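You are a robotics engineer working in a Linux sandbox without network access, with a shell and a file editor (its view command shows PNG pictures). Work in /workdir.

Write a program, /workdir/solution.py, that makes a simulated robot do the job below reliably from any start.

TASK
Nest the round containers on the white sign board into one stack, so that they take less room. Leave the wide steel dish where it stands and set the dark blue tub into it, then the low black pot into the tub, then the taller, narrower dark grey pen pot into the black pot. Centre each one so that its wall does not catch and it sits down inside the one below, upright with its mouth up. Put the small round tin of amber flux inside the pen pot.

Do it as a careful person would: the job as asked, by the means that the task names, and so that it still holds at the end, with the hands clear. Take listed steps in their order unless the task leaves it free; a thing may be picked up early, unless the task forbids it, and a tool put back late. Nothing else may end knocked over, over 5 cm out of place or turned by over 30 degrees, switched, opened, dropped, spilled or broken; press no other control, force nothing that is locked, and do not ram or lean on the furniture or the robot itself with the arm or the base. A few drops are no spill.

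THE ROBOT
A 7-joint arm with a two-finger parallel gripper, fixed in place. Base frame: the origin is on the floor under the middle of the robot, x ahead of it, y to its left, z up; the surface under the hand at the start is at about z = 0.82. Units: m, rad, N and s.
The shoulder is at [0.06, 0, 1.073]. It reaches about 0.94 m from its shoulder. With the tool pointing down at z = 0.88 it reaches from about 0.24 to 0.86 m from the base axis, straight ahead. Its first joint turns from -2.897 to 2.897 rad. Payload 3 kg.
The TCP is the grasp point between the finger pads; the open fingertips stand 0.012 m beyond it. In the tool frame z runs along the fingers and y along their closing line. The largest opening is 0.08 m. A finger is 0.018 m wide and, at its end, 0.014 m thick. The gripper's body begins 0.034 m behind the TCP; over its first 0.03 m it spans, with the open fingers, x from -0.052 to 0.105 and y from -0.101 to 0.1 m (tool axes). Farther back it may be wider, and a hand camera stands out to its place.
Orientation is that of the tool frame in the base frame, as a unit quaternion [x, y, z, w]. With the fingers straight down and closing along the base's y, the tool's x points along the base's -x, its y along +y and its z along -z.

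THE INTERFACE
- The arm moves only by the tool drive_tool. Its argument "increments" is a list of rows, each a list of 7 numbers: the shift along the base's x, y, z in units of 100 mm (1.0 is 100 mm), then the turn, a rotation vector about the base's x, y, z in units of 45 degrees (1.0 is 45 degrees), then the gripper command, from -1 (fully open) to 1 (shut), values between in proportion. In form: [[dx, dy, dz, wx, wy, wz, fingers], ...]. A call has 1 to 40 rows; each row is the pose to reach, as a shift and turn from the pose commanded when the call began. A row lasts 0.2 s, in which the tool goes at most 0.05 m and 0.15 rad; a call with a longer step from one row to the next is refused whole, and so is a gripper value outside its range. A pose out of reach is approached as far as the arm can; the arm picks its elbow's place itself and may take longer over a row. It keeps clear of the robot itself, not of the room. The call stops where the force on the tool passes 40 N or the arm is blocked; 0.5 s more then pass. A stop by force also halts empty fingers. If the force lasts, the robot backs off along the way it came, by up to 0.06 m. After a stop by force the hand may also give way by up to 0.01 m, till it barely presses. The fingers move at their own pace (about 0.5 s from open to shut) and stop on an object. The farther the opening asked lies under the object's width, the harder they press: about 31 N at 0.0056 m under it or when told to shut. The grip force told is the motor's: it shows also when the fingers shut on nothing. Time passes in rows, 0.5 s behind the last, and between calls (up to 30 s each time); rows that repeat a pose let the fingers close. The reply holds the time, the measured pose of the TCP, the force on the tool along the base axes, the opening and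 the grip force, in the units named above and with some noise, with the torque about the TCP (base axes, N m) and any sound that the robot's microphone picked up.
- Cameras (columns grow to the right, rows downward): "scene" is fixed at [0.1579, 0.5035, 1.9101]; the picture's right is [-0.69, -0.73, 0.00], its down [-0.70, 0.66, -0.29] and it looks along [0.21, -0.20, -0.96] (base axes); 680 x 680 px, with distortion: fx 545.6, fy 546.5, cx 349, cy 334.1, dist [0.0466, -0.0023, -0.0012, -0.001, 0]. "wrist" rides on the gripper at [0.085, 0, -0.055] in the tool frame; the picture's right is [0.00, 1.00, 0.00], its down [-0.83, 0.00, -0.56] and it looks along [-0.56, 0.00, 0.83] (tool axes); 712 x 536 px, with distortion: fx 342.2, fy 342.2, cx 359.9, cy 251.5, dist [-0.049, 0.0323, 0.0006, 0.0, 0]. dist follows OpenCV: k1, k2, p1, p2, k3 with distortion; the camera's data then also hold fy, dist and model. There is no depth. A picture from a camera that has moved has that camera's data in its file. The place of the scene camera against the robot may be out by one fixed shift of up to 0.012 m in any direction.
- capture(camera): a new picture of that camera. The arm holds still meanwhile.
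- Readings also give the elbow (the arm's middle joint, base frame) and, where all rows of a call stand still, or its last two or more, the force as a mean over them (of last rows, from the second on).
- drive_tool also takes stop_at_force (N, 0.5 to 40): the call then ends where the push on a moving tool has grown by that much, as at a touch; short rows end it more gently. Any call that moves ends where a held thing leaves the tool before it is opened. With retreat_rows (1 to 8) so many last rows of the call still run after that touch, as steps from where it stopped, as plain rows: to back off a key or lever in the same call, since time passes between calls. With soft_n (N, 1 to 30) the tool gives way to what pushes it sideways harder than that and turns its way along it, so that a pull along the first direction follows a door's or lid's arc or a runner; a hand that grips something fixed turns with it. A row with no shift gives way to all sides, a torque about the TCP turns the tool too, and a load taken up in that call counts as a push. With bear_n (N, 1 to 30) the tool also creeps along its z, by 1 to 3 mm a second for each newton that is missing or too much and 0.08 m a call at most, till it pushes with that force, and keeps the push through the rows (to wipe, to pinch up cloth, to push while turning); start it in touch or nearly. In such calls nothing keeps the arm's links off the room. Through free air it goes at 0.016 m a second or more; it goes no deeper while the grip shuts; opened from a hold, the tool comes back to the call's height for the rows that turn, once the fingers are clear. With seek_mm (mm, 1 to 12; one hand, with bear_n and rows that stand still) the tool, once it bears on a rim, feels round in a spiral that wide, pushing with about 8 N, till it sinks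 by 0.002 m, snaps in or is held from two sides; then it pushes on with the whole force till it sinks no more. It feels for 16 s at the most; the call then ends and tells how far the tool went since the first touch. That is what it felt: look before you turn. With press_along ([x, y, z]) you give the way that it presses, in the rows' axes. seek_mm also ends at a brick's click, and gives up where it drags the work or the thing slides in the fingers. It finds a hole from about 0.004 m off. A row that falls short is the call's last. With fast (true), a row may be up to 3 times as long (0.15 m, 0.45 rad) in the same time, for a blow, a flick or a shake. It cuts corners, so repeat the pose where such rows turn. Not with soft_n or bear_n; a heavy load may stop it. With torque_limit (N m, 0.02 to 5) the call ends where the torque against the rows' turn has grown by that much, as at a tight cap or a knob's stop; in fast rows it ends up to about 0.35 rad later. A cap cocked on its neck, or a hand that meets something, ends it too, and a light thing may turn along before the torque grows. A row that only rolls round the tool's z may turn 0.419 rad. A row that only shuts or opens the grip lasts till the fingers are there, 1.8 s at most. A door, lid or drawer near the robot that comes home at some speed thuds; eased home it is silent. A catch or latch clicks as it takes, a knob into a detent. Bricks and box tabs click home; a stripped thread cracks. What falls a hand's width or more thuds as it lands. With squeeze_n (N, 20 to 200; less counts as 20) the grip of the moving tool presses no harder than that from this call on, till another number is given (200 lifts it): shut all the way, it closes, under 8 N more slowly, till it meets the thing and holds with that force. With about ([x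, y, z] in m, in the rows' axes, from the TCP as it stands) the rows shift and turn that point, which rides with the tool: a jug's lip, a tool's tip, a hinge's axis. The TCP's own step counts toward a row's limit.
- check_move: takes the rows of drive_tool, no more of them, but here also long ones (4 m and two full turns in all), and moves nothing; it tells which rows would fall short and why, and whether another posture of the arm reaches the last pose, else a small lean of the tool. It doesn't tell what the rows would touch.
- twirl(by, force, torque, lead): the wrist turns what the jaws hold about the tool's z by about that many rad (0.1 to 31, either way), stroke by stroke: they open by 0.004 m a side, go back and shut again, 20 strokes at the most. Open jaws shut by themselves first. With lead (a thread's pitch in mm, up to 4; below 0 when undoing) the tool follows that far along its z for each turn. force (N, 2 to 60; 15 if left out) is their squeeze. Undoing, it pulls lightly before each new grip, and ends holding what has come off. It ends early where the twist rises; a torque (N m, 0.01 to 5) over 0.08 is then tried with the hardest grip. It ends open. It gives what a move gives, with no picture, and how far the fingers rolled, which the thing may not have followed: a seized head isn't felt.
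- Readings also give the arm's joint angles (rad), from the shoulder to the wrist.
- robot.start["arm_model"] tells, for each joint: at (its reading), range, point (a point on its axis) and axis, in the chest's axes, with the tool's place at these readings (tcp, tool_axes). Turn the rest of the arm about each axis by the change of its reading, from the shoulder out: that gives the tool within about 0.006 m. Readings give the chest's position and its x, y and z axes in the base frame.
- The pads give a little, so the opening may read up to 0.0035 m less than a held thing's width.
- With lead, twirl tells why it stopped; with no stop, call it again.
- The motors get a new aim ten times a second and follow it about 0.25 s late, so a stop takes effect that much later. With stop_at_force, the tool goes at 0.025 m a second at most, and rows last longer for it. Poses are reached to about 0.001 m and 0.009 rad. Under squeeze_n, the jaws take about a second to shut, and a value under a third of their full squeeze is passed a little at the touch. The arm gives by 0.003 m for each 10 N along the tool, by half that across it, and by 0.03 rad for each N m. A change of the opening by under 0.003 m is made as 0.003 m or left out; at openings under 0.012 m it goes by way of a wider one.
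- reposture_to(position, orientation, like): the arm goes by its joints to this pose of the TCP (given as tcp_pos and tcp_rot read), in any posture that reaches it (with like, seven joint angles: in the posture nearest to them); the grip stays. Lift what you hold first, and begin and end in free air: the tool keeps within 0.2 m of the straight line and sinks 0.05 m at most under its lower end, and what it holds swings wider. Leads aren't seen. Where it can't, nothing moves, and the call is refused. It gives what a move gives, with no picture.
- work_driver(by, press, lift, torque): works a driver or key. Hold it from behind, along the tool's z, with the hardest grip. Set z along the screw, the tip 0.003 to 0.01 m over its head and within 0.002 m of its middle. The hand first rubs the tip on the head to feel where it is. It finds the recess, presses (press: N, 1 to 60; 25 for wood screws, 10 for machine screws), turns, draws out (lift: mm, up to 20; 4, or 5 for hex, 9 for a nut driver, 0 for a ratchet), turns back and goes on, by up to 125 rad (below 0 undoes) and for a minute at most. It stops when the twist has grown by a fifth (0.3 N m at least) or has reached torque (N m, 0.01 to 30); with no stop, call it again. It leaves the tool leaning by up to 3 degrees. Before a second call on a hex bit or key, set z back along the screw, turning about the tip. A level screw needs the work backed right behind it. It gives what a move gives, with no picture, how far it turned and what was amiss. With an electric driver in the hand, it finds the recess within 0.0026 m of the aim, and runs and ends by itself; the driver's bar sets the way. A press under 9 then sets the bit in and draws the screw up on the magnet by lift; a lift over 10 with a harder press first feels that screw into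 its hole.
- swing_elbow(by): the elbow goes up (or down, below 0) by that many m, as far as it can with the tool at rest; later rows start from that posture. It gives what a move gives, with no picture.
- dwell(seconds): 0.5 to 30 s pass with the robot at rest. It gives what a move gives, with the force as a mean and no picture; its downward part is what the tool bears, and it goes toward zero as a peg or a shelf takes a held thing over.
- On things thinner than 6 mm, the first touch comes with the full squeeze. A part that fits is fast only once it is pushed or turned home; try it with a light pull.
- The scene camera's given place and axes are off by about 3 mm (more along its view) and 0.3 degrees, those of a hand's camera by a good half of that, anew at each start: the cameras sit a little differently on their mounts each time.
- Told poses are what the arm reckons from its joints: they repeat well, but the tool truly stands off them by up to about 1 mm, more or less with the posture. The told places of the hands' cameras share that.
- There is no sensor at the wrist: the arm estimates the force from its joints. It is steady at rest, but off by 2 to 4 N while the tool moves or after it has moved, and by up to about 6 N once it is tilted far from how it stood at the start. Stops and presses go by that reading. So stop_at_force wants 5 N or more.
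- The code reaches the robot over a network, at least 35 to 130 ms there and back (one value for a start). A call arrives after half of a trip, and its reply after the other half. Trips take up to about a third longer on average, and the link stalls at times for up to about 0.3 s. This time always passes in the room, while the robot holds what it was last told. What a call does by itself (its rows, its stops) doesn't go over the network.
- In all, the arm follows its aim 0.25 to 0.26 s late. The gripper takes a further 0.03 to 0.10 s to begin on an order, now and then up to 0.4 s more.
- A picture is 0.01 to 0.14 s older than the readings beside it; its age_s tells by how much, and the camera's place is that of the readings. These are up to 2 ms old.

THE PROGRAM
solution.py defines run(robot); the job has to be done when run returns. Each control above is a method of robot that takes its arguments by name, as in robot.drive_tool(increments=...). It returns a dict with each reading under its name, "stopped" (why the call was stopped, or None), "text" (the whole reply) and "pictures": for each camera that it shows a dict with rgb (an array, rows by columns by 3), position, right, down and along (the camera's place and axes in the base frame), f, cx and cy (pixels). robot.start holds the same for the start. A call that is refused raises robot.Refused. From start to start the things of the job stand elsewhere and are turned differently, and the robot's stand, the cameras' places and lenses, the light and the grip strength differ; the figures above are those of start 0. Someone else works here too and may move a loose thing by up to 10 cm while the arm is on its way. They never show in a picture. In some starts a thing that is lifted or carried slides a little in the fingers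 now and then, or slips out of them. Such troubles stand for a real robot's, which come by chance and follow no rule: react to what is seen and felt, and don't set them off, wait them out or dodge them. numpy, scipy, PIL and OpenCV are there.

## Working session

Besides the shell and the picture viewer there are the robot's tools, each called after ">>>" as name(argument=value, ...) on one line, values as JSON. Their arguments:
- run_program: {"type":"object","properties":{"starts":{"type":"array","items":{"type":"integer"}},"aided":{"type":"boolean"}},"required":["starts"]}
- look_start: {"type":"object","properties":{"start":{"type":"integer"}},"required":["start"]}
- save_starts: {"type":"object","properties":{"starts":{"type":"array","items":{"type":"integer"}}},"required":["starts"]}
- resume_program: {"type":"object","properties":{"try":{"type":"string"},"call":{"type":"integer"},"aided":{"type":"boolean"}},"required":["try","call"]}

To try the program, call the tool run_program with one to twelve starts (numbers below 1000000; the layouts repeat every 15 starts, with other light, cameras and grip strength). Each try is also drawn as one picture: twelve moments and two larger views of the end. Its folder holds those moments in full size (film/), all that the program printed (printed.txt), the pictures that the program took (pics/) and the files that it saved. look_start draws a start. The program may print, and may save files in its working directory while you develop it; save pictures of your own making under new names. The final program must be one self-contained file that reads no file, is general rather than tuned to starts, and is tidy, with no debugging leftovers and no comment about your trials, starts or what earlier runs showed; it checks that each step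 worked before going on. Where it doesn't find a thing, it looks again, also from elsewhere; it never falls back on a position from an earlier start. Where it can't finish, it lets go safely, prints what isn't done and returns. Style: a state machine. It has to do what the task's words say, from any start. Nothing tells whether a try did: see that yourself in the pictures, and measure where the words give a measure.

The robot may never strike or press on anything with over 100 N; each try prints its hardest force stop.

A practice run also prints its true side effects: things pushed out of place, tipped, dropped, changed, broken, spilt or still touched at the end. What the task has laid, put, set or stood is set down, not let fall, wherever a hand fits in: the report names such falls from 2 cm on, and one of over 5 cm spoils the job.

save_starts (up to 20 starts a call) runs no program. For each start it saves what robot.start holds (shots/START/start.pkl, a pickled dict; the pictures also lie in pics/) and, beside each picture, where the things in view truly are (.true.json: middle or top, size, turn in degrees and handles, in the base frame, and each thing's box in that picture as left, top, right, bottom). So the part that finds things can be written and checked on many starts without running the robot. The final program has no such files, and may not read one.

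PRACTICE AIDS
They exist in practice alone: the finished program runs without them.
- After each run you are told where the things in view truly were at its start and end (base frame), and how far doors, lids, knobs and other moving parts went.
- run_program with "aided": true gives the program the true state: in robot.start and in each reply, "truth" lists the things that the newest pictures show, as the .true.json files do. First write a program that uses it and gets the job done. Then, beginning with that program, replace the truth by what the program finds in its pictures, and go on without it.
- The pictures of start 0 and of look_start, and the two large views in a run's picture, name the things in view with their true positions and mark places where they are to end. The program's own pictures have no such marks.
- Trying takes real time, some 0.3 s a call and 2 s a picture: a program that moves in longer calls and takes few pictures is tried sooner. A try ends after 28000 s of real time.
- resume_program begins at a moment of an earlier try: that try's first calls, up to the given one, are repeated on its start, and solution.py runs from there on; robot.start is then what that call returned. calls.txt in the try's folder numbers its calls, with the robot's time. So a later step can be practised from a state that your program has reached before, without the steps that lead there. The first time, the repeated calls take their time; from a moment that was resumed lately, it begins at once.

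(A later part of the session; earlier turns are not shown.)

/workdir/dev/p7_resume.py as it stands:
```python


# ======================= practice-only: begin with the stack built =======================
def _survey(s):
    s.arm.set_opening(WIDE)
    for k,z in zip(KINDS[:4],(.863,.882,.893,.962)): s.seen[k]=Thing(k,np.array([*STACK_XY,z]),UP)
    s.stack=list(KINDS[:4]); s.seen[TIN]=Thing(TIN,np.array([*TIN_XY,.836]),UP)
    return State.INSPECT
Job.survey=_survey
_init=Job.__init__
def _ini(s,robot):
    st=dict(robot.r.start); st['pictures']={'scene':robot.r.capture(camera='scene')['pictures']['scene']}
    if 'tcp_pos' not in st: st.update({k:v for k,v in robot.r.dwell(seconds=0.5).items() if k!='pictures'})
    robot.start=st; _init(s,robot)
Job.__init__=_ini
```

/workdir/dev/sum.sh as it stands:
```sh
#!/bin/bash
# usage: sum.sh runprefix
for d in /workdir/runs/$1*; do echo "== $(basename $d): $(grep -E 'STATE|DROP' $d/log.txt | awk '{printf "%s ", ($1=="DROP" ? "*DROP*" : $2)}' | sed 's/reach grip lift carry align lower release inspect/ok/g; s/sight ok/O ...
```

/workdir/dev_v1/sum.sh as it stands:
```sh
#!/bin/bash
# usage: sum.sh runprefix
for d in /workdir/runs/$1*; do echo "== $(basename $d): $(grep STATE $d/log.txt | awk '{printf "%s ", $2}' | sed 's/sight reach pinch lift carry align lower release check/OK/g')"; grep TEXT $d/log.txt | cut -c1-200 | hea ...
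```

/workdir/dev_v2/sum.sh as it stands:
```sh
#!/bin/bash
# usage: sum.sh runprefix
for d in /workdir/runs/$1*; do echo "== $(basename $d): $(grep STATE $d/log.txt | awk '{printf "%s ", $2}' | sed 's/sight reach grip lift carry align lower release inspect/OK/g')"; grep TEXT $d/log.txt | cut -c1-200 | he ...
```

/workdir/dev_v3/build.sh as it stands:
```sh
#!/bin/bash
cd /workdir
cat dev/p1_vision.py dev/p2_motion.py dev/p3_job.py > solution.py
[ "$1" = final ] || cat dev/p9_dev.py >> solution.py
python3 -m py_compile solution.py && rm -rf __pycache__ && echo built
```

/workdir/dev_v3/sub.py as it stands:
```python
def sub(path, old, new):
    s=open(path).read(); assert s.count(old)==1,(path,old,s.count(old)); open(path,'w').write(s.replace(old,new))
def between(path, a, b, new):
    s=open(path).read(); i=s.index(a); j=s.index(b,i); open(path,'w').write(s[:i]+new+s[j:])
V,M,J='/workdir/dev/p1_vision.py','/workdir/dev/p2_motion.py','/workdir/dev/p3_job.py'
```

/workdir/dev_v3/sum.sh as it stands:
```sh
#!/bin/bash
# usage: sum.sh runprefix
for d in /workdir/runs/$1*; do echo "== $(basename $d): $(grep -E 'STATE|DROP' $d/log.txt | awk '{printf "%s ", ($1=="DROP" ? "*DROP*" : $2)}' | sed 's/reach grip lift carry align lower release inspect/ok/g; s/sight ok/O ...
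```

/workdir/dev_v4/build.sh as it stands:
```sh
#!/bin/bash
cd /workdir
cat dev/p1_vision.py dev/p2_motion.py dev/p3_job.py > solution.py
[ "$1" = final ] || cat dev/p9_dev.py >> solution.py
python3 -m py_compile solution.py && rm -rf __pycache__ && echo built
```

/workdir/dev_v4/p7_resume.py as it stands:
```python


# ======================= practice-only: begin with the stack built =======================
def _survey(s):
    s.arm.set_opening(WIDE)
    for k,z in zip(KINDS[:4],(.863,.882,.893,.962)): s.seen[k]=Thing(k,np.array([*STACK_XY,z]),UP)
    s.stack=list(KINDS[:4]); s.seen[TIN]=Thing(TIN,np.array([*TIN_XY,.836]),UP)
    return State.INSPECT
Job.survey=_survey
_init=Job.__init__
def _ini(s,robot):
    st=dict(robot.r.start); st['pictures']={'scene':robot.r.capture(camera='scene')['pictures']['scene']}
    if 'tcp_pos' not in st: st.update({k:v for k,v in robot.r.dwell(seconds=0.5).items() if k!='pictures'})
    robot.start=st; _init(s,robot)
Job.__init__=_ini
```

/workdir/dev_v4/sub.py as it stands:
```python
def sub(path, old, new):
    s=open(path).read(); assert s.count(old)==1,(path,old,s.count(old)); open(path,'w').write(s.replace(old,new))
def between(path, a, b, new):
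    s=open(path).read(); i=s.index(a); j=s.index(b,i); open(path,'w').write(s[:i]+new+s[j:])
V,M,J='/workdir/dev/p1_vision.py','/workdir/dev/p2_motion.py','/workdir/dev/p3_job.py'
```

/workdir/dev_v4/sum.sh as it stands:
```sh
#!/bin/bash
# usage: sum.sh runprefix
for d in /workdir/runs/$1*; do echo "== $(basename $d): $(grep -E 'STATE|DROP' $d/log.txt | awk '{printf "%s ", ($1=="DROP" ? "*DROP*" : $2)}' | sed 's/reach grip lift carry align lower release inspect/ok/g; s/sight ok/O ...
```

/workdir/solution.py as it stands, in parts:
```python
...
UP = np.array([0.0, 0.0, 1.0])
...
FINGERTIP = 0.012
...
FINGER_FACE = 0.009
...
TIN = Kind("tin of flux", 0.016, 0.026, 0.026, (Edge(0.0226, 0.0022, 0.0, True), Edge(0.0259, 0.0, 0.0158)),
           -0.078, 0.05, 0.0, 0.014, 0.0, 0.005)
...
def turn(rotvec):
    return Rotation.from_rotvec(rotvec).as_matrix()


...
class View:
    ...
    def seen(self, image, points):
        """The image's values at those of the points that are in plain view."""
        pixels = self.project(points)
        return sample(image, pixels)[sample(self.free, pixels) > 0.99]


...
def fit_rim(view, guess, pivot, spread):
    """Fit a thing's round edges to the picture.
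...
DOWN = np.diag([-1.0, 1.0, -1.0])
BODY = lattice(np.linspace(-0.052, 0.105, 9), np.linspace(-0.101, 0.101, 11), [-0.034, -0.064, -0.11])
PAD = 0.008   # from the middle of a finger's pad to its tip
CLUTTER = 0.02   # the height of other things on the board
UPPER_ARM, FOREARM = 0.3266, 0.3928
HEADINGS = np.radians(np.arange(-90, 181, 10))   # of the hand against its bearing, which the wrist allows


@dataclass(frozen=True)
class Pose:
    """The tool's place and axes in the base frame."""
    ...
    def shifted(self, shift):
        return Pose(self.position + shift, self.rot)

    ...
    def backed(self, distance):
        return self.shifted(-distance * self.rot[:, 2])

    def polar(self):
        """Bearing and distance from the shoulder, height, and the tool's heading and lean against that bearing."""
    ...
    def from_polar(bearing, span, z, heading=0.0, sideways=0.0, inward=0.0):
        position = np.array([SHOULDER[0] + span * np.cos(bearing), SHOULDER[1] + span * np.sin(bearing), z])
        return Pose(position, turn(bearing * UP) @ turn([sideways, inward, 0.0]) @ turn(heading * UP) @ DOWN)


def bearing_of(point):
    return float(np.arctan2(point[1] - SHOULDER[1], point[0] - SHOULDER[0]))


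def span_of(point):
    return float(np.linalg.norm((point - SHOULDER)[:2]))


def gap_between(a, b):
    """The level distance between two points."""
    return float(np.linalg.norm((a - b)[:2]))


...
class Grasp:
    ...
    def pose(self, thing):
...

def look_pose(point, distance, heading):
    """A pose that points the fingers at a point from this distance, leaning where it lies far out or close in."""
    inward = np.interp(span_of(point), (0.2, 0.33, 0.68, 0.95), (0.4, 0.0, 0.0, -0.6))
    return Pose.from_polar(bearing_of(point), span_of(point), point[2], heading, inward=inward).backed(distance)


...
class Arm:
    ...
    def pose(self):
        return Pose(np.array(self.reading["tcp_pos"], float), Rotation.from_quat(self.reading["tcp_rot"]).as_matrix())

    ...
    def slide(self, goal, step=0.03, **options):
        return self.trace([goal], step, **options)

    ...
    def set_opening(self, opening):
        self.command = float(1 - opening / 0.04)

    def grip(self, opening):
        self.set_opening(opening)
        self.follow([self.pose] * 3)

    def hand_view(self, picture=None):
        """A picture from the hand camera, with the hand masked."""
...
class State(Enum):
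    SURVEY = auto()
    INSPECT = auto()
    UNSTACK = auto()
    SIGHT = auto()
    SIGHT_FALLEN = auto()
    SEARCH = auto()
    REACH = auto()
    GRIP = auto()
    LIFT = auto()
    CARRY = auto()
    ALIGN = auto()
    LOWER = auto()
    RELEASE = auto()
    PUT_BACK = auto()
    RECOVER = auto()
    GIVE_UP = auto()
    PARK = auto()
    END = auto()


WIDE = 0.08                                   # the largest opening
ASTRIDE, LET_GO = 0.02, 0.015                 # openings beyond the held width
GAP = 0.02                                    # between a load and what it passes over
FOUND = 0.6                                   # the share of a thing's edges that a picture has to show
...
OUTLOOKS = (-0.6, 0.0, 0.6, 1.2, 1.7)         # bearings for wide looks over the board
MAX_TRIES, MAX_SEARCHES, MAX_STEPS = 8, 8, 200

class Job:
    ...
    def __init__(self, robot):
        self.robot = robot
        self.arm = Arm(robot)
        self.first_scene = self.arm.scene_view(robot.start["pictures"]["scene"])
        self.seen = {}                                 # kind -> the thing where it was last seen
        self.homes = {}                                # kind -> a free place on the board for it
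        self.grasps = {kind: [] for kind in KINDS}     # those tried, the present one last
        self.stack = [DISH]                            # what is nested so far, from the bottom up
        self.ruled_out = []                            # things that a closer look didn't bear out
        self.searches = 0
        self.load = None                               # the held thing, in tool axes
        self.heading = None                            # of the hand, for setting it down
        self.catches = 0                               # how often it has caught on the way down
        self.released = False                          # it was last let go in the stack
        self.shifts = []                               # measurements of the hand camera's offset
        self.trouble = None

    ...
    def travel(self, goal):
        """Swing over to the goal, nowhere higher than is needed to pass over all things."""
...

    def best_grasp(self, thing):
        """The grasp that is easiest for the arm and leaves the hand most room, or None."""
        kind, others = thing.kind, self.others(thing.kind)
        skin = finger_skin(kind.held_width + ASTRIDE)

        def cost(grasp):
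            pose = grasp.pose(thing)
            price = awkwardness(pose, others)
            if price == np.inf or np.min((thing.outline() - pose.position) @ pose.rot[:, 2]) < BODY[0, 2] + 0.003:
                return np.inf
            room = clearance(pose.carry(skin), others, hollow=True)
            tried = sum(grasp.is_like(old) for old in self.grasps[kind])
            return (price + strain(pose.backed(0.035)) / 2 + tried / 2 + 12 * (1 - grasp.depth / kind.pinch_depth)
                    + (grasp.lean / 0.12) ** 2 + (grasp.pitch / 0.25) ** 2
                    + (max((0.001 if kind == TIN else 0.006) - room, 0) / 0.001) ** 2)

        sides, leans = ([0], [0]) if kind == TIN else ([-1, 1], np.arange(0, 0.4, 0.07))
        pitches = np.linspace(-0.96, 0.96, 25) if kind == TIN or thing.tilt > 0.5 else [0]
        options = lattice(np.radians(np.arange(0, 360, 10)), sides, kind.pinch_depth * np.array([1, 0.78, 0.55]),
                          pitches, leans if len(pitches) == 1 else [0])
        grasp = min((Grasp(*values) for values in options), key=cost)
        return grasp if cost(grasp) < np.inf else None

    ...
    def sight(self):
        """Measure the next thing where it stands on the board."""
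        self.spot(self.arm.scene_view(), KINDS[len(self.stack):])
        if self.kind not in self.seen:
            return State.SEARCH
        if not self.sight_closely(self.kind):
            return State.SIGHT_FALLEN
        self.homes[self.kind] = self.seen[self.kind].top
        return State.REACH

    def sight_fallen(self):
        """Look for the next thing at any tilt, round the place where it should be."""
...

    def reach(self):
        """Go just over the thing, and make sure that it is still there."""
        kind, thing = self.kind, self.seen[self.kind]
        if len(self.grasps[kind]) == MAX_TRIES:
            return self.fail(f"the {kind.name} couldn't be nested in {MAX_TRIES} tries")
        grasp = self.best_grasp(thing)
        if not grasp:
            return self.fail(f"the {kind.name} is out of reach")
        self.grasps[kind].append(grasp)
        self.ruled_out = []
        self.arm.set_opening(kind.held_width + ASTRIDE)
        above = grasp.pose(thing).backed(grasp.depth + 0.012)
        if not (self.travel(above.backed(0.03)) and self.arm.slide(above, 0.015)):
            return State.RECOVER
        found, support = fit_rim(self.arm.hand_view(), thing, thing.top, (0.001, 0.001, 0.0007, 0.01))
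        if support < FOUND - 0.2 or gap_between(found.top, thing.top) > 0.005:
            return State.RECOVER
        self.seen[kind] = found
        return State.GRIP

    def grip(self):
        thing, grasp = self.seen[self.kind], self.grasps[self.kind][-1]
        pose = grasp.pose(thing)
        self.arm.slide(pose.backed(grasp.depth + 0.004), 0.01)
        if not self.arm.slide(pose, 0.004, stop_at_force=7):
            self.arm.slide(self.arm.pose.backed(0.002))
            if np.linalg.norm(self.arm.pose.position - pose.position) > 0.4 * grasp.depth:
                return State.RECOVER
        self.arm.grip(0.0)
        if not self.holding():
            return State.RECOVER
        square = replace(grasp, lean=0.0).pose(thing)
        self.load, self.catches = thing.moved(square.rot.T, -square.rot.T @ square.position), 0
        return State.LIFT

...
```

```bash
cd /workdir; cat > /tmp/e.py <<'E'
exec(open('/workdir/dev/sub.py').read())
sub(M,'''def look_pose(point, distance, heading):''','''def hook_pose(thing):
    """The open hand laid far over and turned aside, with the tip of the farther finger just inside a thing's rim."""
    bearing, span = bearing_of(thing.top), span_of(thing.top)
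    level = turn((bearing + HOOK_HEADING) * UP) @ DOWN
    rot = turn(level[:, 1] * np.interp(span, (0.91, 0.935), (0.72, 0.96))) @ level
    spot = Pose.from_polar(bearing, span - 0.012, thing.top[2] - HOOK_DEPTH).position
    return Pose(spot - rot @ [-FINGER_FACE, -WIDE / 2 - 0.007, FINGERTIP], rot)


def look_pose(point, distance, heading):''')
sub(M,'''PAD = 0.008   # from''','''WIDE = 0.08   # the largest opening
PAD = 0.008   # from''')
sub(M,'''which the wrist allows
''','''which the wrist allows
GRASP_SPAN, HOOK_SPAN = 0.905, 0.955   # how far from the shoulder the tin can be grasped, and hooked
HOOK_HEADING, HOOK_DEPTH = np.radians(150), 0.003
''')
sub(J,'''WIDE = 0.08                                   # the largest opening
''','')
sub(J,'''    REACH = auto()
''','''    FETCH = auto()
    REACH = auto()
''')
sub(J,'''MAX_TRIES, MAX_SEARCHES, MAX_STEPS = 8, 8, 200''','''MAX_TRIES, MAX_SEARCHES, MAX_FETCHES, MAX_STEPS = 8, 8, 4, 200''')
sub(J,'''        self.searches = 0
''','''        self.searches = self.fetches = 0
''')
sub(J,'''        self.homes[self.kind] = self.seen[self.kind].top
        return State.REACH
''','''        self.homes[self.kind] = self.seen[self.kind].top
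        far = self.kind == TIN and GRASP_SPAN < span_of(self.seen[TIN].top) < HOOK_SPAN
        return State.FETCH if far and self.fetches < MAX_FETCHES else State.REACH
''')
sub(J,'''    def best_grasp(self, thing):''','''    def come_over(self, pose):
        """Go to a pose just over the next thing and measure it again; False if it isn't there any more."""
        thing = self.seen[self.kind]
        if not (self.travel(pose.backed(0.03)) and self.arm.slide(pose, 0.015)):
            return False
        found, support = fit_rim(self.arm.hand_view(), thing, thing.top, (0.001, 0.001, 0.0007, 0.01))
        if support < FOUND - 0.2 or gap_between(found.top, thing.top) > 0.005:
            return False
        self.seen[self.kind] = found
        return True

    def best_grasp(self, thing):''')
between(J,'''        above = grasp.pose(thing).backed(grasp.depth + 0.012)''','''    def grip(self):''','''        return State.GRIP if self.come_over(grasp.pose(thing).backed(grasp.depth + 0.012)) else State.RECOVER

''')
sub(J,'''    def reach(self):''','''    def fetch(self):
        """Hook a tin that stands beyond a grasp, pinch its wall and draw it nearer over the board."""
        self.fetches += 1
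        self.arm.set_opening(WIDE)
        if self.come_over(hook_pose(self.seen[TIN]).shifted(UP * 0.012)):
            hook = hook_pose(self.seen[TIN])
            self.arm.slide(hook.shifted(UP * 0.006), 0.005)
            self.arm.slide(hook, 0.002, stop_at_force=6)
            if self.arm.pose.position[2] - hook.position[2] < HOOK_DEPTH / 2:
                for opening in (0.06, 0.04, 0.02, 0.0):
                    self.arm.grip(opening)
                bearing, _, z, *attitude = self.arm.pose.polar()
                self.arm.slide(Pose.from_polar(bearing, 0.85, z + 0.001, *attitude), 0.004, stop_at_force=10)
                self.arm.grip(0.015)
            self.arm.slide(self.arm.pose.shifted(UP * 0.02), 0.005)
        self.arm.slide(self.arm.pose.backed(0.04), 0.01)
        return State.SIGHT

    def reach(self):''')
E
python3 /tmp/e.py
dev/build.sh; echo "STACK_XY=(.266,.289); TIN_XY=(.447,.862)" >> solution.py; cat dev/p7_resume.py >> solution.py; tail -5 runs/034_start151/calls.txt | cut -c1-150; sed -n 115,118p runs/034_start151/calls.txt | cut -c1-150
```

```text
built
113 163.1 s capture
114 164.5 s capture
115 169.4 s drive_tool
116 169.6 s capture
117 174.2 s drive_tool
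115 169.4 s drive_tool
116 169.6 s capture
117 174.2 s drive_tool
```

>>> resume_program(try="034_start151", call=116)

```text
start 151: the program ran to its end; ended at 293 s after 69 calls; force stops 0; side effects: none; picture: runs/035_start151/film.png
truly, at the start (base frame, m): blue plastic tub middle [0.503, 0.056, 0.844], turned -167.0 degrees; steel parts dish middle [0.263, 0.293, 0.841], turned 151.0 degrees; black scrap pot middle [0.713, 0.382, 0.847], turned -154.0 degrees; pen pot middle [0.402, 0.411, 0.869], turned 109.0 degrees; tin of rosin flux middle [0.41, 0.774, 0.828], turned 89.0 degrees; curled blue liner scrap middle [0.689, -0.046, 0.834], its own corners [[0.764, -0.073, 0.837], [0.689, -0.002, 0.829], [0.69, 0.002, 0.827], [0.76, -0.07, 0.837]], 66% lying open
truly, at the end (base frame, m): blue plastic tub middle [0.265, 0.291, 0.857], turned -77.0 degrees; steel parts dish middle [0.263, 0.293, 0.841], turned 152.0 degrees; black scrap pot middle [0.266, 0.289, 0.865], turned -94.0 degrees; pen pot middle [0.266, 0.289, 0.912], turned 153.0 degrees; tin of rosin flux middle [0.266, 0.289, 0.875], turned -5.0 degrees
truly, parts that move: black smartphone side button slides from 0 (shut) to 1 (open) mm: -0 at the start, -0 to -0 on the way, -0 at the end
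Done: the tub, the black pot and the pen pot are nested in the dish, with the tin inside.
```

```bash
cd /workdir; dev/sum.sh 035; sed -n '/STATE fetch/,/STATE carry/p' runs/035_start151/log.txt | cut -c1-200
```

```text
== 035_start151: inspect sight fetch sight .. rec OK park 
  STOP stopped in row 2: the held thing left the tool; the commanded pose is now the measured one
STATE fetch tin of flux t=180
   mv n=26  p=[0.4452, 0.795, 0.9281] w=0.0800 F=[0.3, -1.5, -2.5] q=[1.2, 1.05, -0.13, 1.05, -1.09, 0.38, -1.68] 
   mv n=3  p=[0.4465, 0.7935, 0.8779] w=0.0800 F=[2.0, -1.5, -1.4] q=[1.21, 1.15, -0.17, 0.99, -1.12, 0.35, -1.6] 
   mv n=3  p=[0.4655, 0.8094, 0.8599] w=0.0800 F=[0.5, -2.4, -0.8] q=[1.15, 1.34, -0.09, 0.71, -1.02, 0.42, -1.78] 
  FIT#3 fetch tin of flux sup=0.70 top=[0.4471 0.862  0.8358] tilt=1.2 d=[ 0.2  1.4 -0.3] 
   mv n=2  p=[0.4662, 0.8102, 0.8516] w=0.0800 F=[1.8, -1.8, -1.8] q=[1.15, 1.38, -0.08, 0.65, -1.01, 0.42, -1.8] 
   mv n=3 6 p=[0.4661, 0.8102, 0.847] w=0.0800 F=[1.1, -1.9, -2.2] q=[1.15, 1.4, -0.08, 0.63, -1.0, 0.43, -1.8] 
   mv n=3  p=[0.4661, 0.8102, 0.847] w=0.0600 F=[0.8, -1.9, -2.0] q=[1.15, 1.4, -0.08, 0.63, -1.0, 0.43, -1.8] 
   mv n=3  p=[0.4661, 0.8102, 0.847] w=0.0400 F=[0.7, -1.8, -1.8] q=[1.15, 1.4, -0.08, 0.63, -1.0, 0.43, -1.8] 
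   mv n=3  p=[0.4661, 0.8102, 0.8469] w=0.0200 F=[0.6, -1.4, -1.9] q=[1.15, 1.4, -0.08, 0.63, -1.0, 0.43, -1.8] 
   mv n=3  p=[0.4661, 0.8101, 0.8471] w=0.0023 F=[0.8, -1.4, -2.1] q=[1.15, 1.4, -0.08, 0.63, -1.0, 0.43, -1.8] 
   mv n=15 10 p=[0.4407, 0.7604, 0.8483] w=0.0023 F=[1.4, -2.4, -2.3] q=[1.28, 1.09, -0.3, 1.17, -1.26, 0.25, -1.36] 
   mv n=3  p=[0.4408, 0.7604, 0.8482] w=0.0154 F=[1.3, -2.3, -2.2] q=[1.28, 1.09, -0.3, 1.17, -1.26, 0.25, -1.36] 
   mv n=5  p=[0.4405, 0.7602, 0.8677] w=0.0154 F=[0.7, -2.3, -1.5] q=[1.28, 1.04, -0.29, 1.2, -1.25, 0.26, -1.39] 
   mv n=5  p=[0.4146, 0.7409, 0.8909] w=0.0154 F=[0.5, -1.6, -2.7] q=[1.38, 0.92, -0.38, 1.38, -1.31, 0.23, -1.28] 
STATE sight tin of flux t=206
   mv n=2  p=[0.4143, 0.741, 0.9168] w=0.0798 F=[2.0, -1.3, -3.8] q=[1.37, 0.86, -0.35, 1.41, -1.28, 0.25, -1.35] 
   mv n=26  p=[0.4183, 0.7987, 0.9394] w=0.0798 F=[-0.2, 0.7, -1.0] q=[1.11, 1.0, 0.06, 1.07, -0.08, 0.48, 0.04] 
  FIT#4 sight tin of flux sup=0.69 top=[0.43   0.7816 0.8351] tilt=1.4 d=[-0.1  0.6 -0.9] 
   mv n=13  p=[0.4092, 0.7372, 0.9499] w=0.0798 F=[0.1, 1.9, 0.1] q=[0.88, 0.82, 0.34, 1.33, -0.38, 0.63, -1.2] 
   SWING dt=1.2 dp=0.0002 elbow [0.22, 0.2371, 1.231] -> [0.1829, 0.254, 1.2371] q=[1.11, 0.79, 0.02, 1.34, -0.02, 0.6, -1.39] 
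  FIT#5 sight tin of flux sup=0.81 top=[0.4299 0.782  0.8363] tilt=2.0 d=[-0.1  0.4  0.3] 
STATE reach tin of flux t=217
   mv n=16  p=[0.4166, 0.7609, 0.9123] w=0.0696 F=[0.3, 0.4, 0.7] q=[0.96, 0.96, 0.27, 1.17, -0.42, 0.63, -2.84] 
   SWING dt=0.9 dp=0.0001 elbow [0.2169, 0.2622, 1.189] -> [0.2169, 0.2622, 1.189] q=[0.96, 0.96, 0.27, 1.17, -0.42, 0.63, -2.83] 
   mv n=2  p=[0.416, 0.7603, 0.8869] w=0.0696 F=[0.2, 0.0, -1.7] q=[0.97, 1.0, 0.25, 1.16, -0.44, 0.6, -2.82] 
   mv n=2  p=[0.4235, 0.7717, 0.861] w=0.0696 F=[-1.4, 0.8, 0.0] q=[0.98, 1.11, 0.26, 1.02, -0.43, 0.63, -2.85] 
  FIT#6 reach tin of flux sup=0.62 top=[0.4289 0.7825 0.8367] tilt=1.5 d=[-1.   0.4  0.4] 
  grasp [4.19 0.   0.01 0.4  0.  ] shift [-0.9  1.3  0.8]
STATE grip tin of flux t=227
   mv n=1  p=[0.4247, 0.7757, 0.8541] w=0.0696 F=[-0.4, 0.9, -0.4] q=[0.99, 1.15, 0.26, 0.96, -0.43, 0.65, -2.87] 
   mv n=5 7 p=[0.4277, 0.7806, 0.8377] w=0.0696 F=[0.5, -0.5, -0.6] q=[1.0, 1.23, 0.26, 0.86, -0.42, 0.68, -2.87] 
   mv n=3  p=[0.4274, 0.7807, 0.8374] w=0.0510 F=[-0.2, -0.8, -0.8] q=[1.01, 1.23, 0.25, 0.86, -0.42, 0.68, -2.86] 
STATE lift tin of flux t=231
   mv n=4  p=[0.4273, 0.7804, 0.8617] w=0.0510 F=[1.7, 1.0, -0.9] q=[1.0, 1.17, 0.26, 0.9, -0.42, 0.7, -2.86] 
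  FIT#7 lift tin of flux sup=0.53 top=[0.4277 0.7816 0.8565] tilt=1.8 d=[-0.4 -0.1 -4.7] 
  FIT#8 lift tin of flux sup=0.65 top=[0.4282 0.7824 0.86  ] tilt=1.2 d=[ 0.1  0.7 -1.2] 
  FIT#9 lift tin of flux sup=0.53 top=[0.4276 0.7816 0.8562] tilt=1.6 d=[-0.6 -0.2 -4.9] 
  FIT#10 lift tin of flux sup=0.36 top=[0.4249 0.7798 0.8527] tilt=14.8 d=[-3.1 -1.7 -8. ] 
  FIT#11 lift tin of flux sup=0.52 top=[0.4277 0.7816 0.8563] tilt=1.7 d=[-0.5 -0.2 -5.3] 
  FIT#12 lift tin of flux sup=0.42 top=[0.4265 0.7812 0.8498] tilt=42.9 d=[ -1.4  -0.1 -10.6] 
  FIT#13 lift tin of flux sup=0.29 top=[0.4234 0.7782 0.8639] tilt=32.4 d=[-4.7 -3.6  1.8] 
STATE carry tin of flux t=233
```

View /workdir/runs/035_start151/film.png

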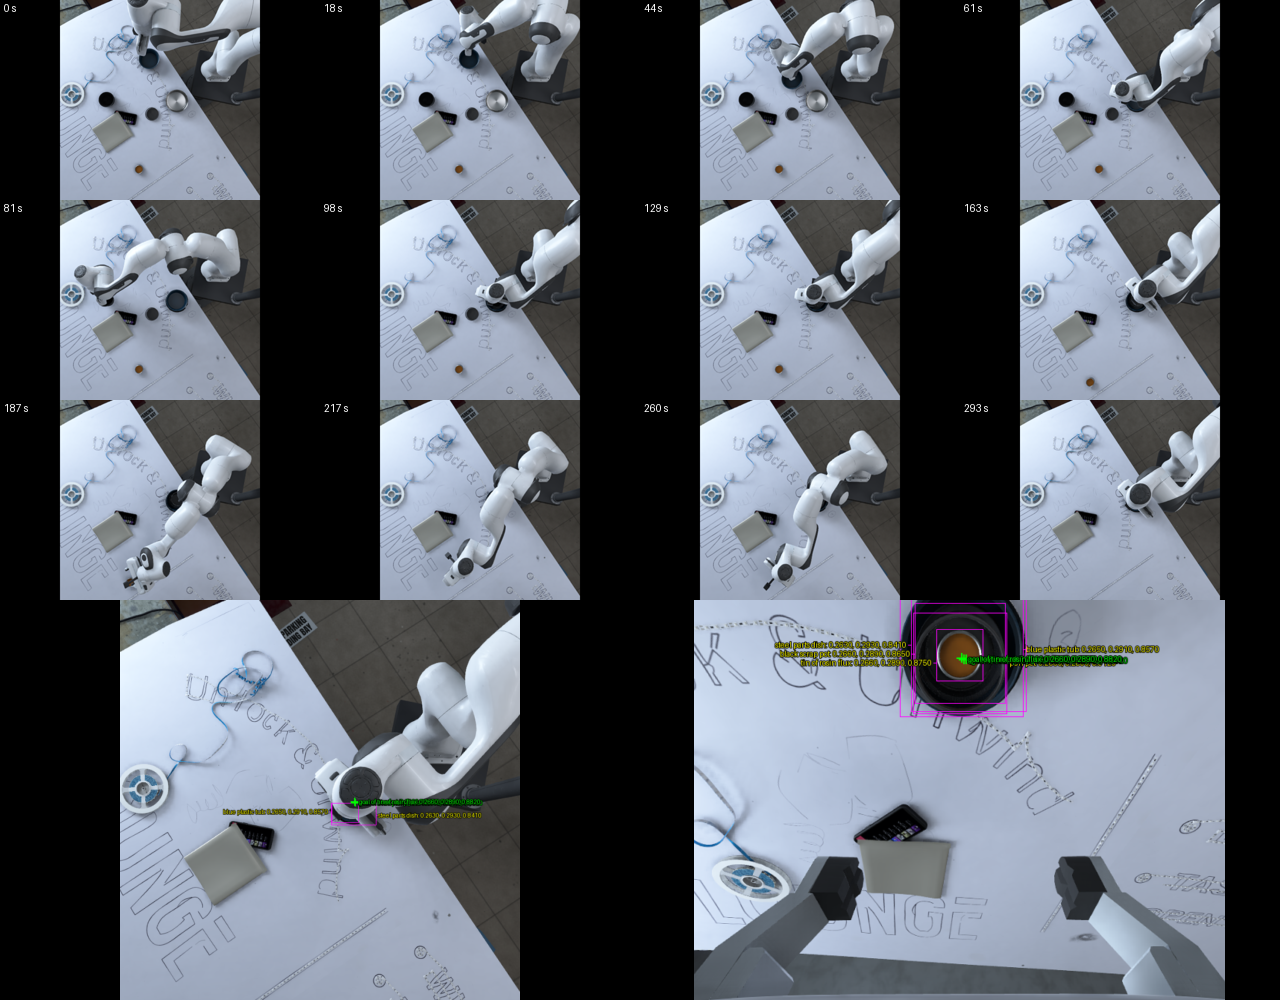

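```bash
cd /workdir; sed -n '/STATE carry/,/STATE grip/p' runs/035_start151/log.txt | head -24 | cut -c1-190; python3 dev/t_elbow.py 035; dev/build.sh; echo "STACK_XY=(.367,.278); TIN_XY=(.525,.796)" >> solution.py; cat dev/p7_resume.py >> solution.py
```

```text
STATE carry tin of flux t=233
   mv n=2  p=[0.4279, 0.7807, 0.8835] w=0.0000 F=[0.3, -1.4, -1.2] q=[0.99, 1.14, 0.27, 0.91, -0.42, 0.72, -2.86] STOP stopped in row 2: the held thing left the tool; the commanded pose is n
STATE recover tin of flux t=236
   mv n=3  p=[0.4279, 0.7807, 0.8835] w=0.0699 F=[0.3, -1.3, -1.0] q=[0.99, 1.14, 0.27, 0.91, -0.42, 0.72, -2.86] 
   mv n=5  p=[0.4187, 0.7669, 0.9201] w=0.0699 F=[0.5, 0.2, -1.1] q=[0.96, 0.99, 0.28, 1.09, -0.43, 0.7, -2.83] 
STATE inspect tin of flux t=239
   mv n=30  p=[0.2646, 0.2884, 1.0609] w=0.0800 F=[-1.2, 0.1, 0.6] q=[0.8, -0.61, 0.15, 2.68, 0.09, 1.07, -0.08] 
  FIT#14 inspect tin of flux sup=0.34 top=[0.267  0.2892 0.9763] tilt=1.0 d=[ 1.6  1.1 -0.6] 
  FIT#15 inspect pen pot sup=0.82 top=[0.2652 0.2881 0.9607] tilt=0.1 d=[-0.2  0.  -0.2] 
STATE sight tin of flux t=246
   mv n=17  p=[0.4081, 0.7376, 0.9495] w=0.0800 F=[-1.1, 0.7, -0.5] q=[0.99, 0.8, 0.18, 1.33, -0.2, 0.62, 0.1] 
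  FIT#16 sight tin of flux sup=0.80 top=[0.4244 0.7836 0.8363] tilt=0.5 d=[-0.3 -0.3  0.3] 
STATE reach tin of flux t=252
   mv n=28  p=[0.4131, 0.7644, 0.91] w=0.0699 F=[-0.2, 0.6, -2.4] q=[0.78, 1.07, 0.62, 1.08, -0.77, 0.79, -2.72] 
   SWING dt=1.3 dp=0.0002 elbow [0.247, 0.2522, 1.1641] -> [0.221, 0.264, 1.178] q=[0.93, 1.0, 0.34, 1.1, -0.45, 0.71, -2.83] 
   mv n=2  p=[0.4124, 0.7635, 0.8882] w=0.0699 F=[-0.3, -0.5, -1.0] q=[0.94, 1.03, 0.32, 1.11, -0.47, 0.67, -2.82] 
   mv n=2  p=[0.4183, 0.7736, 0.8614] w=0.0699 F=[0.4, 1.5, 0.7] q=[0.96, 1.13, 0.32, 0.98, -0.46, 0.69, -2.84] 
  FIT#17 reach tin of flux sup=0.67 top=[0.4246 0.7854 0.8375] tilt=1.9 d=[0.3 1.9 1.2] 
  grasp [4.19 0.   0.01 0.4  0.  ] shift [-0.9  1.4  0.7]
STATE grip tin of flux t=263
STATE carry tin of flux t=269
   mv n=1  p=[0.4234, 0.7841, 0.8796] w=0.0508 F=[0.2, -1.1, -1.2] q=[0.99, 1.2, 0.34, 0.79, -0.44, 0.83, -2.89] 
   mv n=20  p=[0.2637, 0.2895, 1.0016] w=0.0502 F=[-0.5, 0.6, -1.6] q=[1.02, -0.39, 0.09, 2.65, -0.34, 1.1, -0.88] 
STATE align tin of flux t=276
((0.032, 3), 0.51, '035_start151')
max roll 0.51
built
```

>>> resume_program(try="034_start142", call=92)

```text
start 142: the program ran to its end; ended at 292 s after 87 calls; force stops 0; side effects: none; picture: runs/036_start142/film.png
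truly, at the start (base frame, m): blue plastic tub middle [0.463, 0.131, 0.844], turned -55.0 degrees; steel parts dish middle [0.365, 0.281, 0.841], turned -48.0 degrees; black scrap pot middle [0.708, 0.444, 0.847], turned 22.0 degrees; pen pot middle [0.115, 0.648, 0.869], turned 138.0 degrees; tin of rosin flux middle [0.46, 0.762, 0.828], turned -135.0 degrees; black smartphone middle [0.506, 0.474, 0.825], turned -89.0 degrees
truly, at the end (base frame, m): blue plastic tub middle [0.367, 0.279, 0.857], turned -4.0 degrees; steel parts dish middle [0.365, 0.281, 0.841], turned -48.0 degrees; black scrap pot middle [0.367, 0.278, 0.865], turned 22.0 degrees; pen pot middle [0.367, 0.278, 0.911], turned 87.0 degrees; tin of rosin flux middle [0.366, 0.278, 0.874], turned 130.0 degrees; black smartphone side button middle [0.532, 0.437, 0.825], slid to -0.0 (shut 0.0, open 0.001); black smartphone middle [0.506, 0.474, 0.825], turned -89.0 degrees
truly, parts that move: black smartphone side button slides from 0 (shut) to 1 (open) mm: -0 at the start, -0 to -0 on the way, -0 at the end
Done: the tub, the black pot and the pen pot are nested in the dish, with the tin inside.
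```

```bash
cd /workdir; dev/sum.sh 036; sed -n '/STATE fetch/,/STATE reach/p' runs/036_start142/log.txt | cut -c1-175 | head -60; python3 dev/t_elbow.py 036
```

```text
== 036_start142: inspect sight fetch sight .. rec sight .. rec OK park 
  STOP stopped in row 1: the held thing left the tool; the commanded pose is now the measured one
  STOP stopped in row 1: the held thing left the tool; the commanded pose is now the measured one
STATE fetch tin of flux t=148
   mv n=26  p=[0.5213, 0.7325, 0.9169] w=0.0798 F=[-1.5, 2.6, 0.4] q=[0.99, 0.99, 0.04, 1.14, -1.06, 0.45, -1.8] 
   mv n=2  p=[0.5196, 0.733, 0.8801] w=0.0798 F=[-0.9, 1.1, 0.7] q=[1.01, 1.06, 0.01, 1.11, -1.09, 0.42, -1.75] 
   mv n=3  p=[0.5406, 0.7433, 0.8617] w=0.0798 F=[0.0, 0.8, -1.5] q=[0.97, 1.2, 0.05, 0.92, -1.03, 0.44, -1.86] 
  FIT#3 fetch tin of flux sup=0.62 top=[0.5247 0.7966 0.8365] tilt=1.3 d=[-0.3  0.5 -0. ] 
   mv n=2  p=[0.5392, 0.7445, 0.8528] w=0.0798 F=[-0.7, 1.4, -1.5] q=[0.98, 1.22, 0.04, 0.9, -1.04, 0.44, -1.84] 
   mv n=3 6 p=[0.5395, 0.7441, 0.8482] w=0.0798 F=[0.3, 0.2, -1.4] q=[0.99, 1.23, 0.04, 0.89, -1.04, 0.45, -1.83] 
   mv n=3  p=[0.5395, 0.7441, 0.848] w=0.0599 F=[0.0, 0.3, -1.1] q=[0.99, 1.23, 0.04, 0.89, -1.04, 0.45, -1.83] 
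   mv n=3  p=[0.5394, 0.7441, 0.848] w=0.0398 F=[-0.3, 0.4, -1.0] q=[0.99, 1.23, 0.04, 0.89, -1.04, 0.45, -1.83] 
   mv n=3  p=[0.5395, 0.7441, 0.848] w=0.0199 F=[-0.2, 0.3, -0.9] q=[0.99, 1.23, 0.04, 0.89, -1.04, 0.45, -1.83] 
   mv n=3  p=[0.5395, 0.7441, 0.8481] w=0.0022 F=[-0.2, 0.0, -0.9] q=[0.99, 1.23, 0.04, 0.89, -1.04, 0.45, -1.83] 
   mv n=9 10 p=[0.5208, 0.714, 0.8497] w=0.0022 F=[-0.6, 1.4, -1.6] q=[1.03, 1.06, -0.06, 1.17, -1.16, 0.35, -1.63] 
   mv n=3  p=[0.5209, 0.714, 0.8497] w=0.0151 F=[-0.7, 1.6, -1.7] q=[1.03, 1.06, -0.06, 1.17, -1.16, 0.35, -1.63] 
   mv n=5  p=[0.5202, 0.7139, 0.8696] w=0.0151 F=[-1.8, 1.9, 0.1] q=[1.02, 1.02, -0.04, 1.2, -1.15, 0.36, -1.66] 
   mv n=5  p=[0.4944, 0.6997, 0.8958] w=0.0151 F=[-1.3, 1.7, 0.4] q=[1.08, 0.88, -0.1, 1.38, -1.17, 0.34, -1.58] 
STATE sight tin of flux t=172
   mv n=1  p=[0.4944, 0.6995, 0.9124] w=0.0798 F=[0.0, 3.2, -0.1] q=[1.07, 0.85, -0.09, 1.39, -1.15, 0.35, -1.62] 
   mv n=26  p=[0.492, 0.7419, 0.9424] w=0.0798 F=[0.8, 2.0, -0.1] q=[0.98, 0.94, 0.09, 1.16, -0.12, 0.52, 0.07] 
  FIT#4 sight tin of flux sup=0.67 top=[0.5138 0.7373 0.8367] tilt=1.1 d=[ 0.1 -0.3  0.7] 
   mv n=13  p=[0.4883, 0.6949, 0.9502] w=0.0798 F=[-1.4, 2.5, -0.6] q=[0.75, 0.83, 0.36, 1.33, -0.41, 0.63, -1.2] 
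   SWING dt=1.1 dp=0.0006 elbow [0.2479, 0.2161, 1.2299] -> [0.2261, 0.2301, 1.235] q=[0.9, 0.8, 0.16, 1.33, -0.17, 0.6, -1.31] 
  FIT#5 sight tin of flux sup=0.82 top=[0.5136 0.7377 0.8364] tilt=1.4 d=[-0.2  0.4  0.4] 
STATE reach tin of flux t=184
((0.057, 2), 0.53, '036_start142')
max roll 0.53
```

View /workdir/runs/036_start142/film.png

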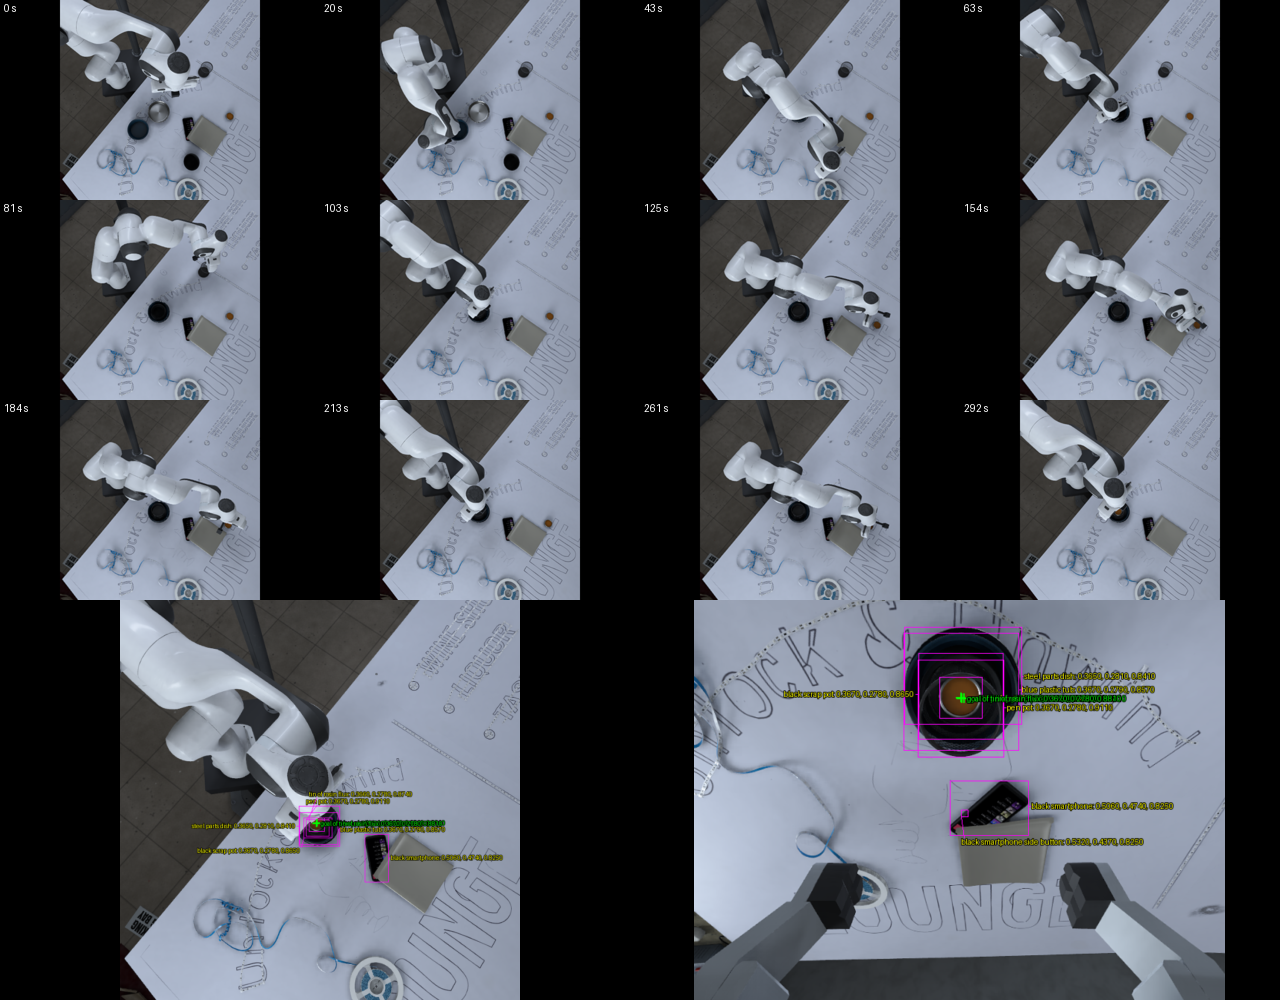

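```bash
cd /workdir; sed -n '/STATE reach/,$p' runs/036_start142/log.txt | grep -E "grasp|STATE (grip|lift|carry)|STOP|w=0.0(4|5)|FIT.*(reach|lift)" | cut -c1-150 | head -60
```

```text
  FIT#6 reach tin of flux sup=0.73 top=[0.5136 0.7373 0.8375] tilt=0.9 d=[-0.1 -0.3  1.1] 
  grasp [4.19 0.   0.01 0.4  0.  ] shift [-1.4  0.6  3.6]
STATE grip tin of flux t=194
   mv n=3  p=[0.5126, 0.736, 0.8383] w=0.0504 F=[-0.1, 1.0, 0.0] q=[0.87, 1.24, 0.29, 0.85, -0.37, 0.68, -3.03] 
STATE lift tin of flux t=198
   mv n=4  p=[0.5127, 0.736, 0.8634] w=0.0504 F=[0.1, 1.0, -2.0] q=[0.86, 1.19, 0.3, 0.88, -0.37, 0.7, -3.03] 
  FIT#7 lift tin of flux sup=0.63 top=[0.513  0.7373 0.8618] tilt=0.3 d=[-0.5 -0.  -1. ] 
  FIT#8 lift tin of flux sup=0.63 top=[0.513  0.7373 0.8618] tilt=0.3 d=[-0.5 -0.  -1. ] 
  FIT#9 lift tin of flux sup=0.63 top=[0.513  0.7373 0.8618] tilt=0.3 d=[-0.5 -0.  -1. ] 
  FIT#10 lift tin of flux sup=0.34 top=[0.5126 0.7306 0.8518] tilt=14.9 d=[ -0.8  -6.5 -10.6] 
  FIT#11 lift tin of flux sup=0.52 top=[0.5125 0.7365 0.8586] tilt=1.7 d=[-1.  -0.9 -4.8] 
  FIT#12 lift tin of flux sup=0.36 top=[0.5108 0.7347 0.8497] tilt=44.6 d=[ -2.4  -2.2 -12.4] 
  FIT#13 lift tin of flux sup=0.40 top=[0.5083 0.7321 0.8638] tilt=30.9 d=[-5.2 -5.2 -0. ] 
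STATE carry tin of flux t=200
   mv n=1  p=[0.5127, 0.7362, 0.8822] w=0.0000 F=[0.9, 0.8, -0.5] q=[0.86, 1.15, 0.31, 0.89, -0.37, 0.73, -3.03] STOP stopped in row 1: the held thing
  FIT#17 reach tin of flux sup=0.69 top=[0.5056 0.741  0.8371] tilt=0.7 d=[-0.4 -0.1  0.7] 
  grasp [4.19 0.   0.01 0.4  0.  ] shift [-1.5  0.5  3.5]
STATE grip tin of flux t=229
   mv n=3  p=[0.5057, 0.7392, 0.8377] w=0.0504 F=[-0.2, 2.0, 0.4] q=[0.88, 1.24, 0.3, 0.84, -0.39, 0.7, -3.02] 
STATE lift tin of flux t=233
   mv n=4  p=[0.5056, 0.7392, 0.8622] w=0.0504 F=[-0.3, 2.6, -0.8] q=[0.87, 1.19, 0.31, 0.87, -0.39, 0.72, -3.02] 
  FIT#18 lift tin of flux sup=0.64 top=[0.5068 0.7409 0.8615] tilt=0.3 d=[ 0.4  0.3 -0.2] 
  FIT#19 lift tin of flux sup=0.60 top=[0.5062 0.74   0.8582] tilt=1.4 d=[-0.2 -0.5 -3.4] 
  FIT#20 lift tin of flux sup=0.62 top=[0.5062 0.7401 0.8582] tilt=1.4 d=[-0.1 -0.5 -3.4] 
  FIT#21 lift tin of flux sup=0.36 top=[0.5046 0.7355 0.8512] tilt=19.4 d=[ -1.6  -4.8 -10. ] 
  FIT#22 lift tin of flux sup=0.58 top=[0.5063 0.74   0.8582] tilt=1.4 d=[-0.2 -0.6 -3.9] 
  FIT#23 lift tin of flux sup=0.34 top=[0.5041 0.7377 0.8488] tilt=43.3 d=[ -2.   -2.3 -12.1] 
  FIT#24 lift tin of flux sup=0.45 top=[0.5007 0.7352 0.8574] tilt=32.1 d=[-5.7 -5.3 -5.2] 
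STATE carry tin of flux t=234
   mv n=1  p=[0.5059, 0.7394, 0.882] w=0.0020 F=[0.4, 1.0, 0.4] q=[0.87, 1.16, 0.31, 0.89, -0.38, 0.74, -3.02] STOP stopped in row 1: the held thing l
  FIT#28 reach tin of flux sup=0.69 top=[0.5224 0.7439 0.8379] tilt=2.0 d=[-0.7 -0.3  1. ] 
  grasp [4.19 0.   0.01 0.48 0.  ] shift [-1.6  0.5  3.5]
STATE grip tin of flux t=263
   mv n=3  p=[0.5215, 0.7415, 0.8378] w=0.0504 F=[-0.4, 1.1, 0.4] q=[0.86, 1.29, 0.32, 0.78, -0.39, 0.67, -3.05] 
STATE lift tin of flux t=268
   mv n=4  p=[0.5221, 0.7418, 0.8638] w=0.0504 F=[1.3, -0.8, -0.9] q=[0.85, 1.24, 0.33, 0.81, -0.39, 0.69, -3.05] 
  FIT#29 lift tin of flux sup=0.50 top=[0.5228 0.7432 0.8587] tilt=1.3 d=[-0.2 -0.2 -4.3] 
  FIT#30 lift tin of flux sup=0.53 top=[0.5227 0.7432 0.8586] tilt=1.4 d=[-0.3 -0.2 -4.3] 
  FIT#31 lift tin of flux sup=0.51 top=[0.5228 0.7431 0.8586] tilt=1.3 d=[-0.3 -0.2 -4.3] 
  FIT#32 lift tin of flux sup=0.40 top=[0.5202 0.7398 0.8495] tilt=10.1 d=[ -2.7  -3.3 -12.9] 
  FIT#33 lift tin of flux sup=0.52 top=[0.5227 0.7432 0.8588] tilt=1.5 d=[-0.4 -0.3 -4.8] 
  FIT#34 lift tin of flux sup=0.41 top=[0.5243 0.7408 0.8511] tilt=44.2 d=[  1.7  -1.8 -11. ] 
  FIT#35 lift tin of flux sup=0.38 top=[0.5186 0.7363 0.8617] tilt=23.8 d=[-4.5 -7.2 -2.4] 
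STATE carry tin of flux t=269
   mv n=2  p=[0.522, 0.741, 0.8865] w=0.0504 F=[-0.4, 0.8, -0.7] q=[0.84, 1.19, 0.34, 0.84, -0.39, 0.71, -3.04] 
   mv n=19  p=[0.3651, 0.2795, 1.0072] w=0.0504 F=[-2.1, 0.2, -0.9] q=[0.86, -0.27, 0.03, 2.55, -0.49, 1.0, -1.12] 
   mv n=2  p=[0.3651, 0.2796, 0.9967] w=0.0504 F=[-1.7, 0.3, -1.8] q=[0.85, -0.25, 0.04, 2.56, -0.51, 0.97, -1.09] 
   mv n=1  p=[0.3646, 0.281, 0.9982] w=0.0504 F=[-2.0, -0.4, -1.7] q=[0.85, -0.25, 0.04, 2.56, -0.52, 0.98, -1.09] 
   mv n=6 5 p=[0.3647, 0.2794, 0.9781] w=0.0504 F=[-3.1, -1.6, 0.7] q=[0.84, -0.21, 0.04, 2.58, -0.55, 0.93, -1.06] 
```

```bash
cd /workdir; python3 - <<'E'
import glob,re
for f in sorted(glob.glob('runs/0[23][0-9]_*/log.txt')):
    r=int(f[5:8])
    if r<26 or r in(27,28): continue
    t=open(f).read()
    for m in re.finditer(r'STATE reach tin.*?grasp \[([^]]*)\](.*?)STATE (recover|release|put_back)',t,re.S):
        g=m.group(1).split()
        if 'STATE lift' in m.group(2) and (m.group(3)!='release' or abs(float(g[3]))>0.3): print(f[5:-8],'pitch',g[3],m.group(3))
E
```

```text
026_start41 pitch 0.4 recover
029_start101 pitch 0.4 release
029_start103 pitch 0.4 release
029_start105 pitch 0.64 release
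029_start106 pitch 0.4 release
029_start107 pitch 0. recover
029_start108 pitch 0.32 release
029_start109 pitch 0.4 release
029_start111 pitch 0.4 release
030_start43 pitch 0.72 release
031_start112 pitch 0.4 release
031_start116 pitch 0.48 release
031_start118 pitch 0.4 release
031_start120 pitch 0.4 release
031_start121 pitch 0.32 release
031_start123 pitch 0.32 release
032_start131 pitch 0.4 release
032_start133 pitch 0.4 release
033_start116 pitch 0.48 release
035_start151 pitch 0.4 recover
035_start151 pitch 0.4 release
036_start142 pitch 0.4 recover
036_start142 pitch 0.4 recover
036_start142 pitch 0.48 release
```

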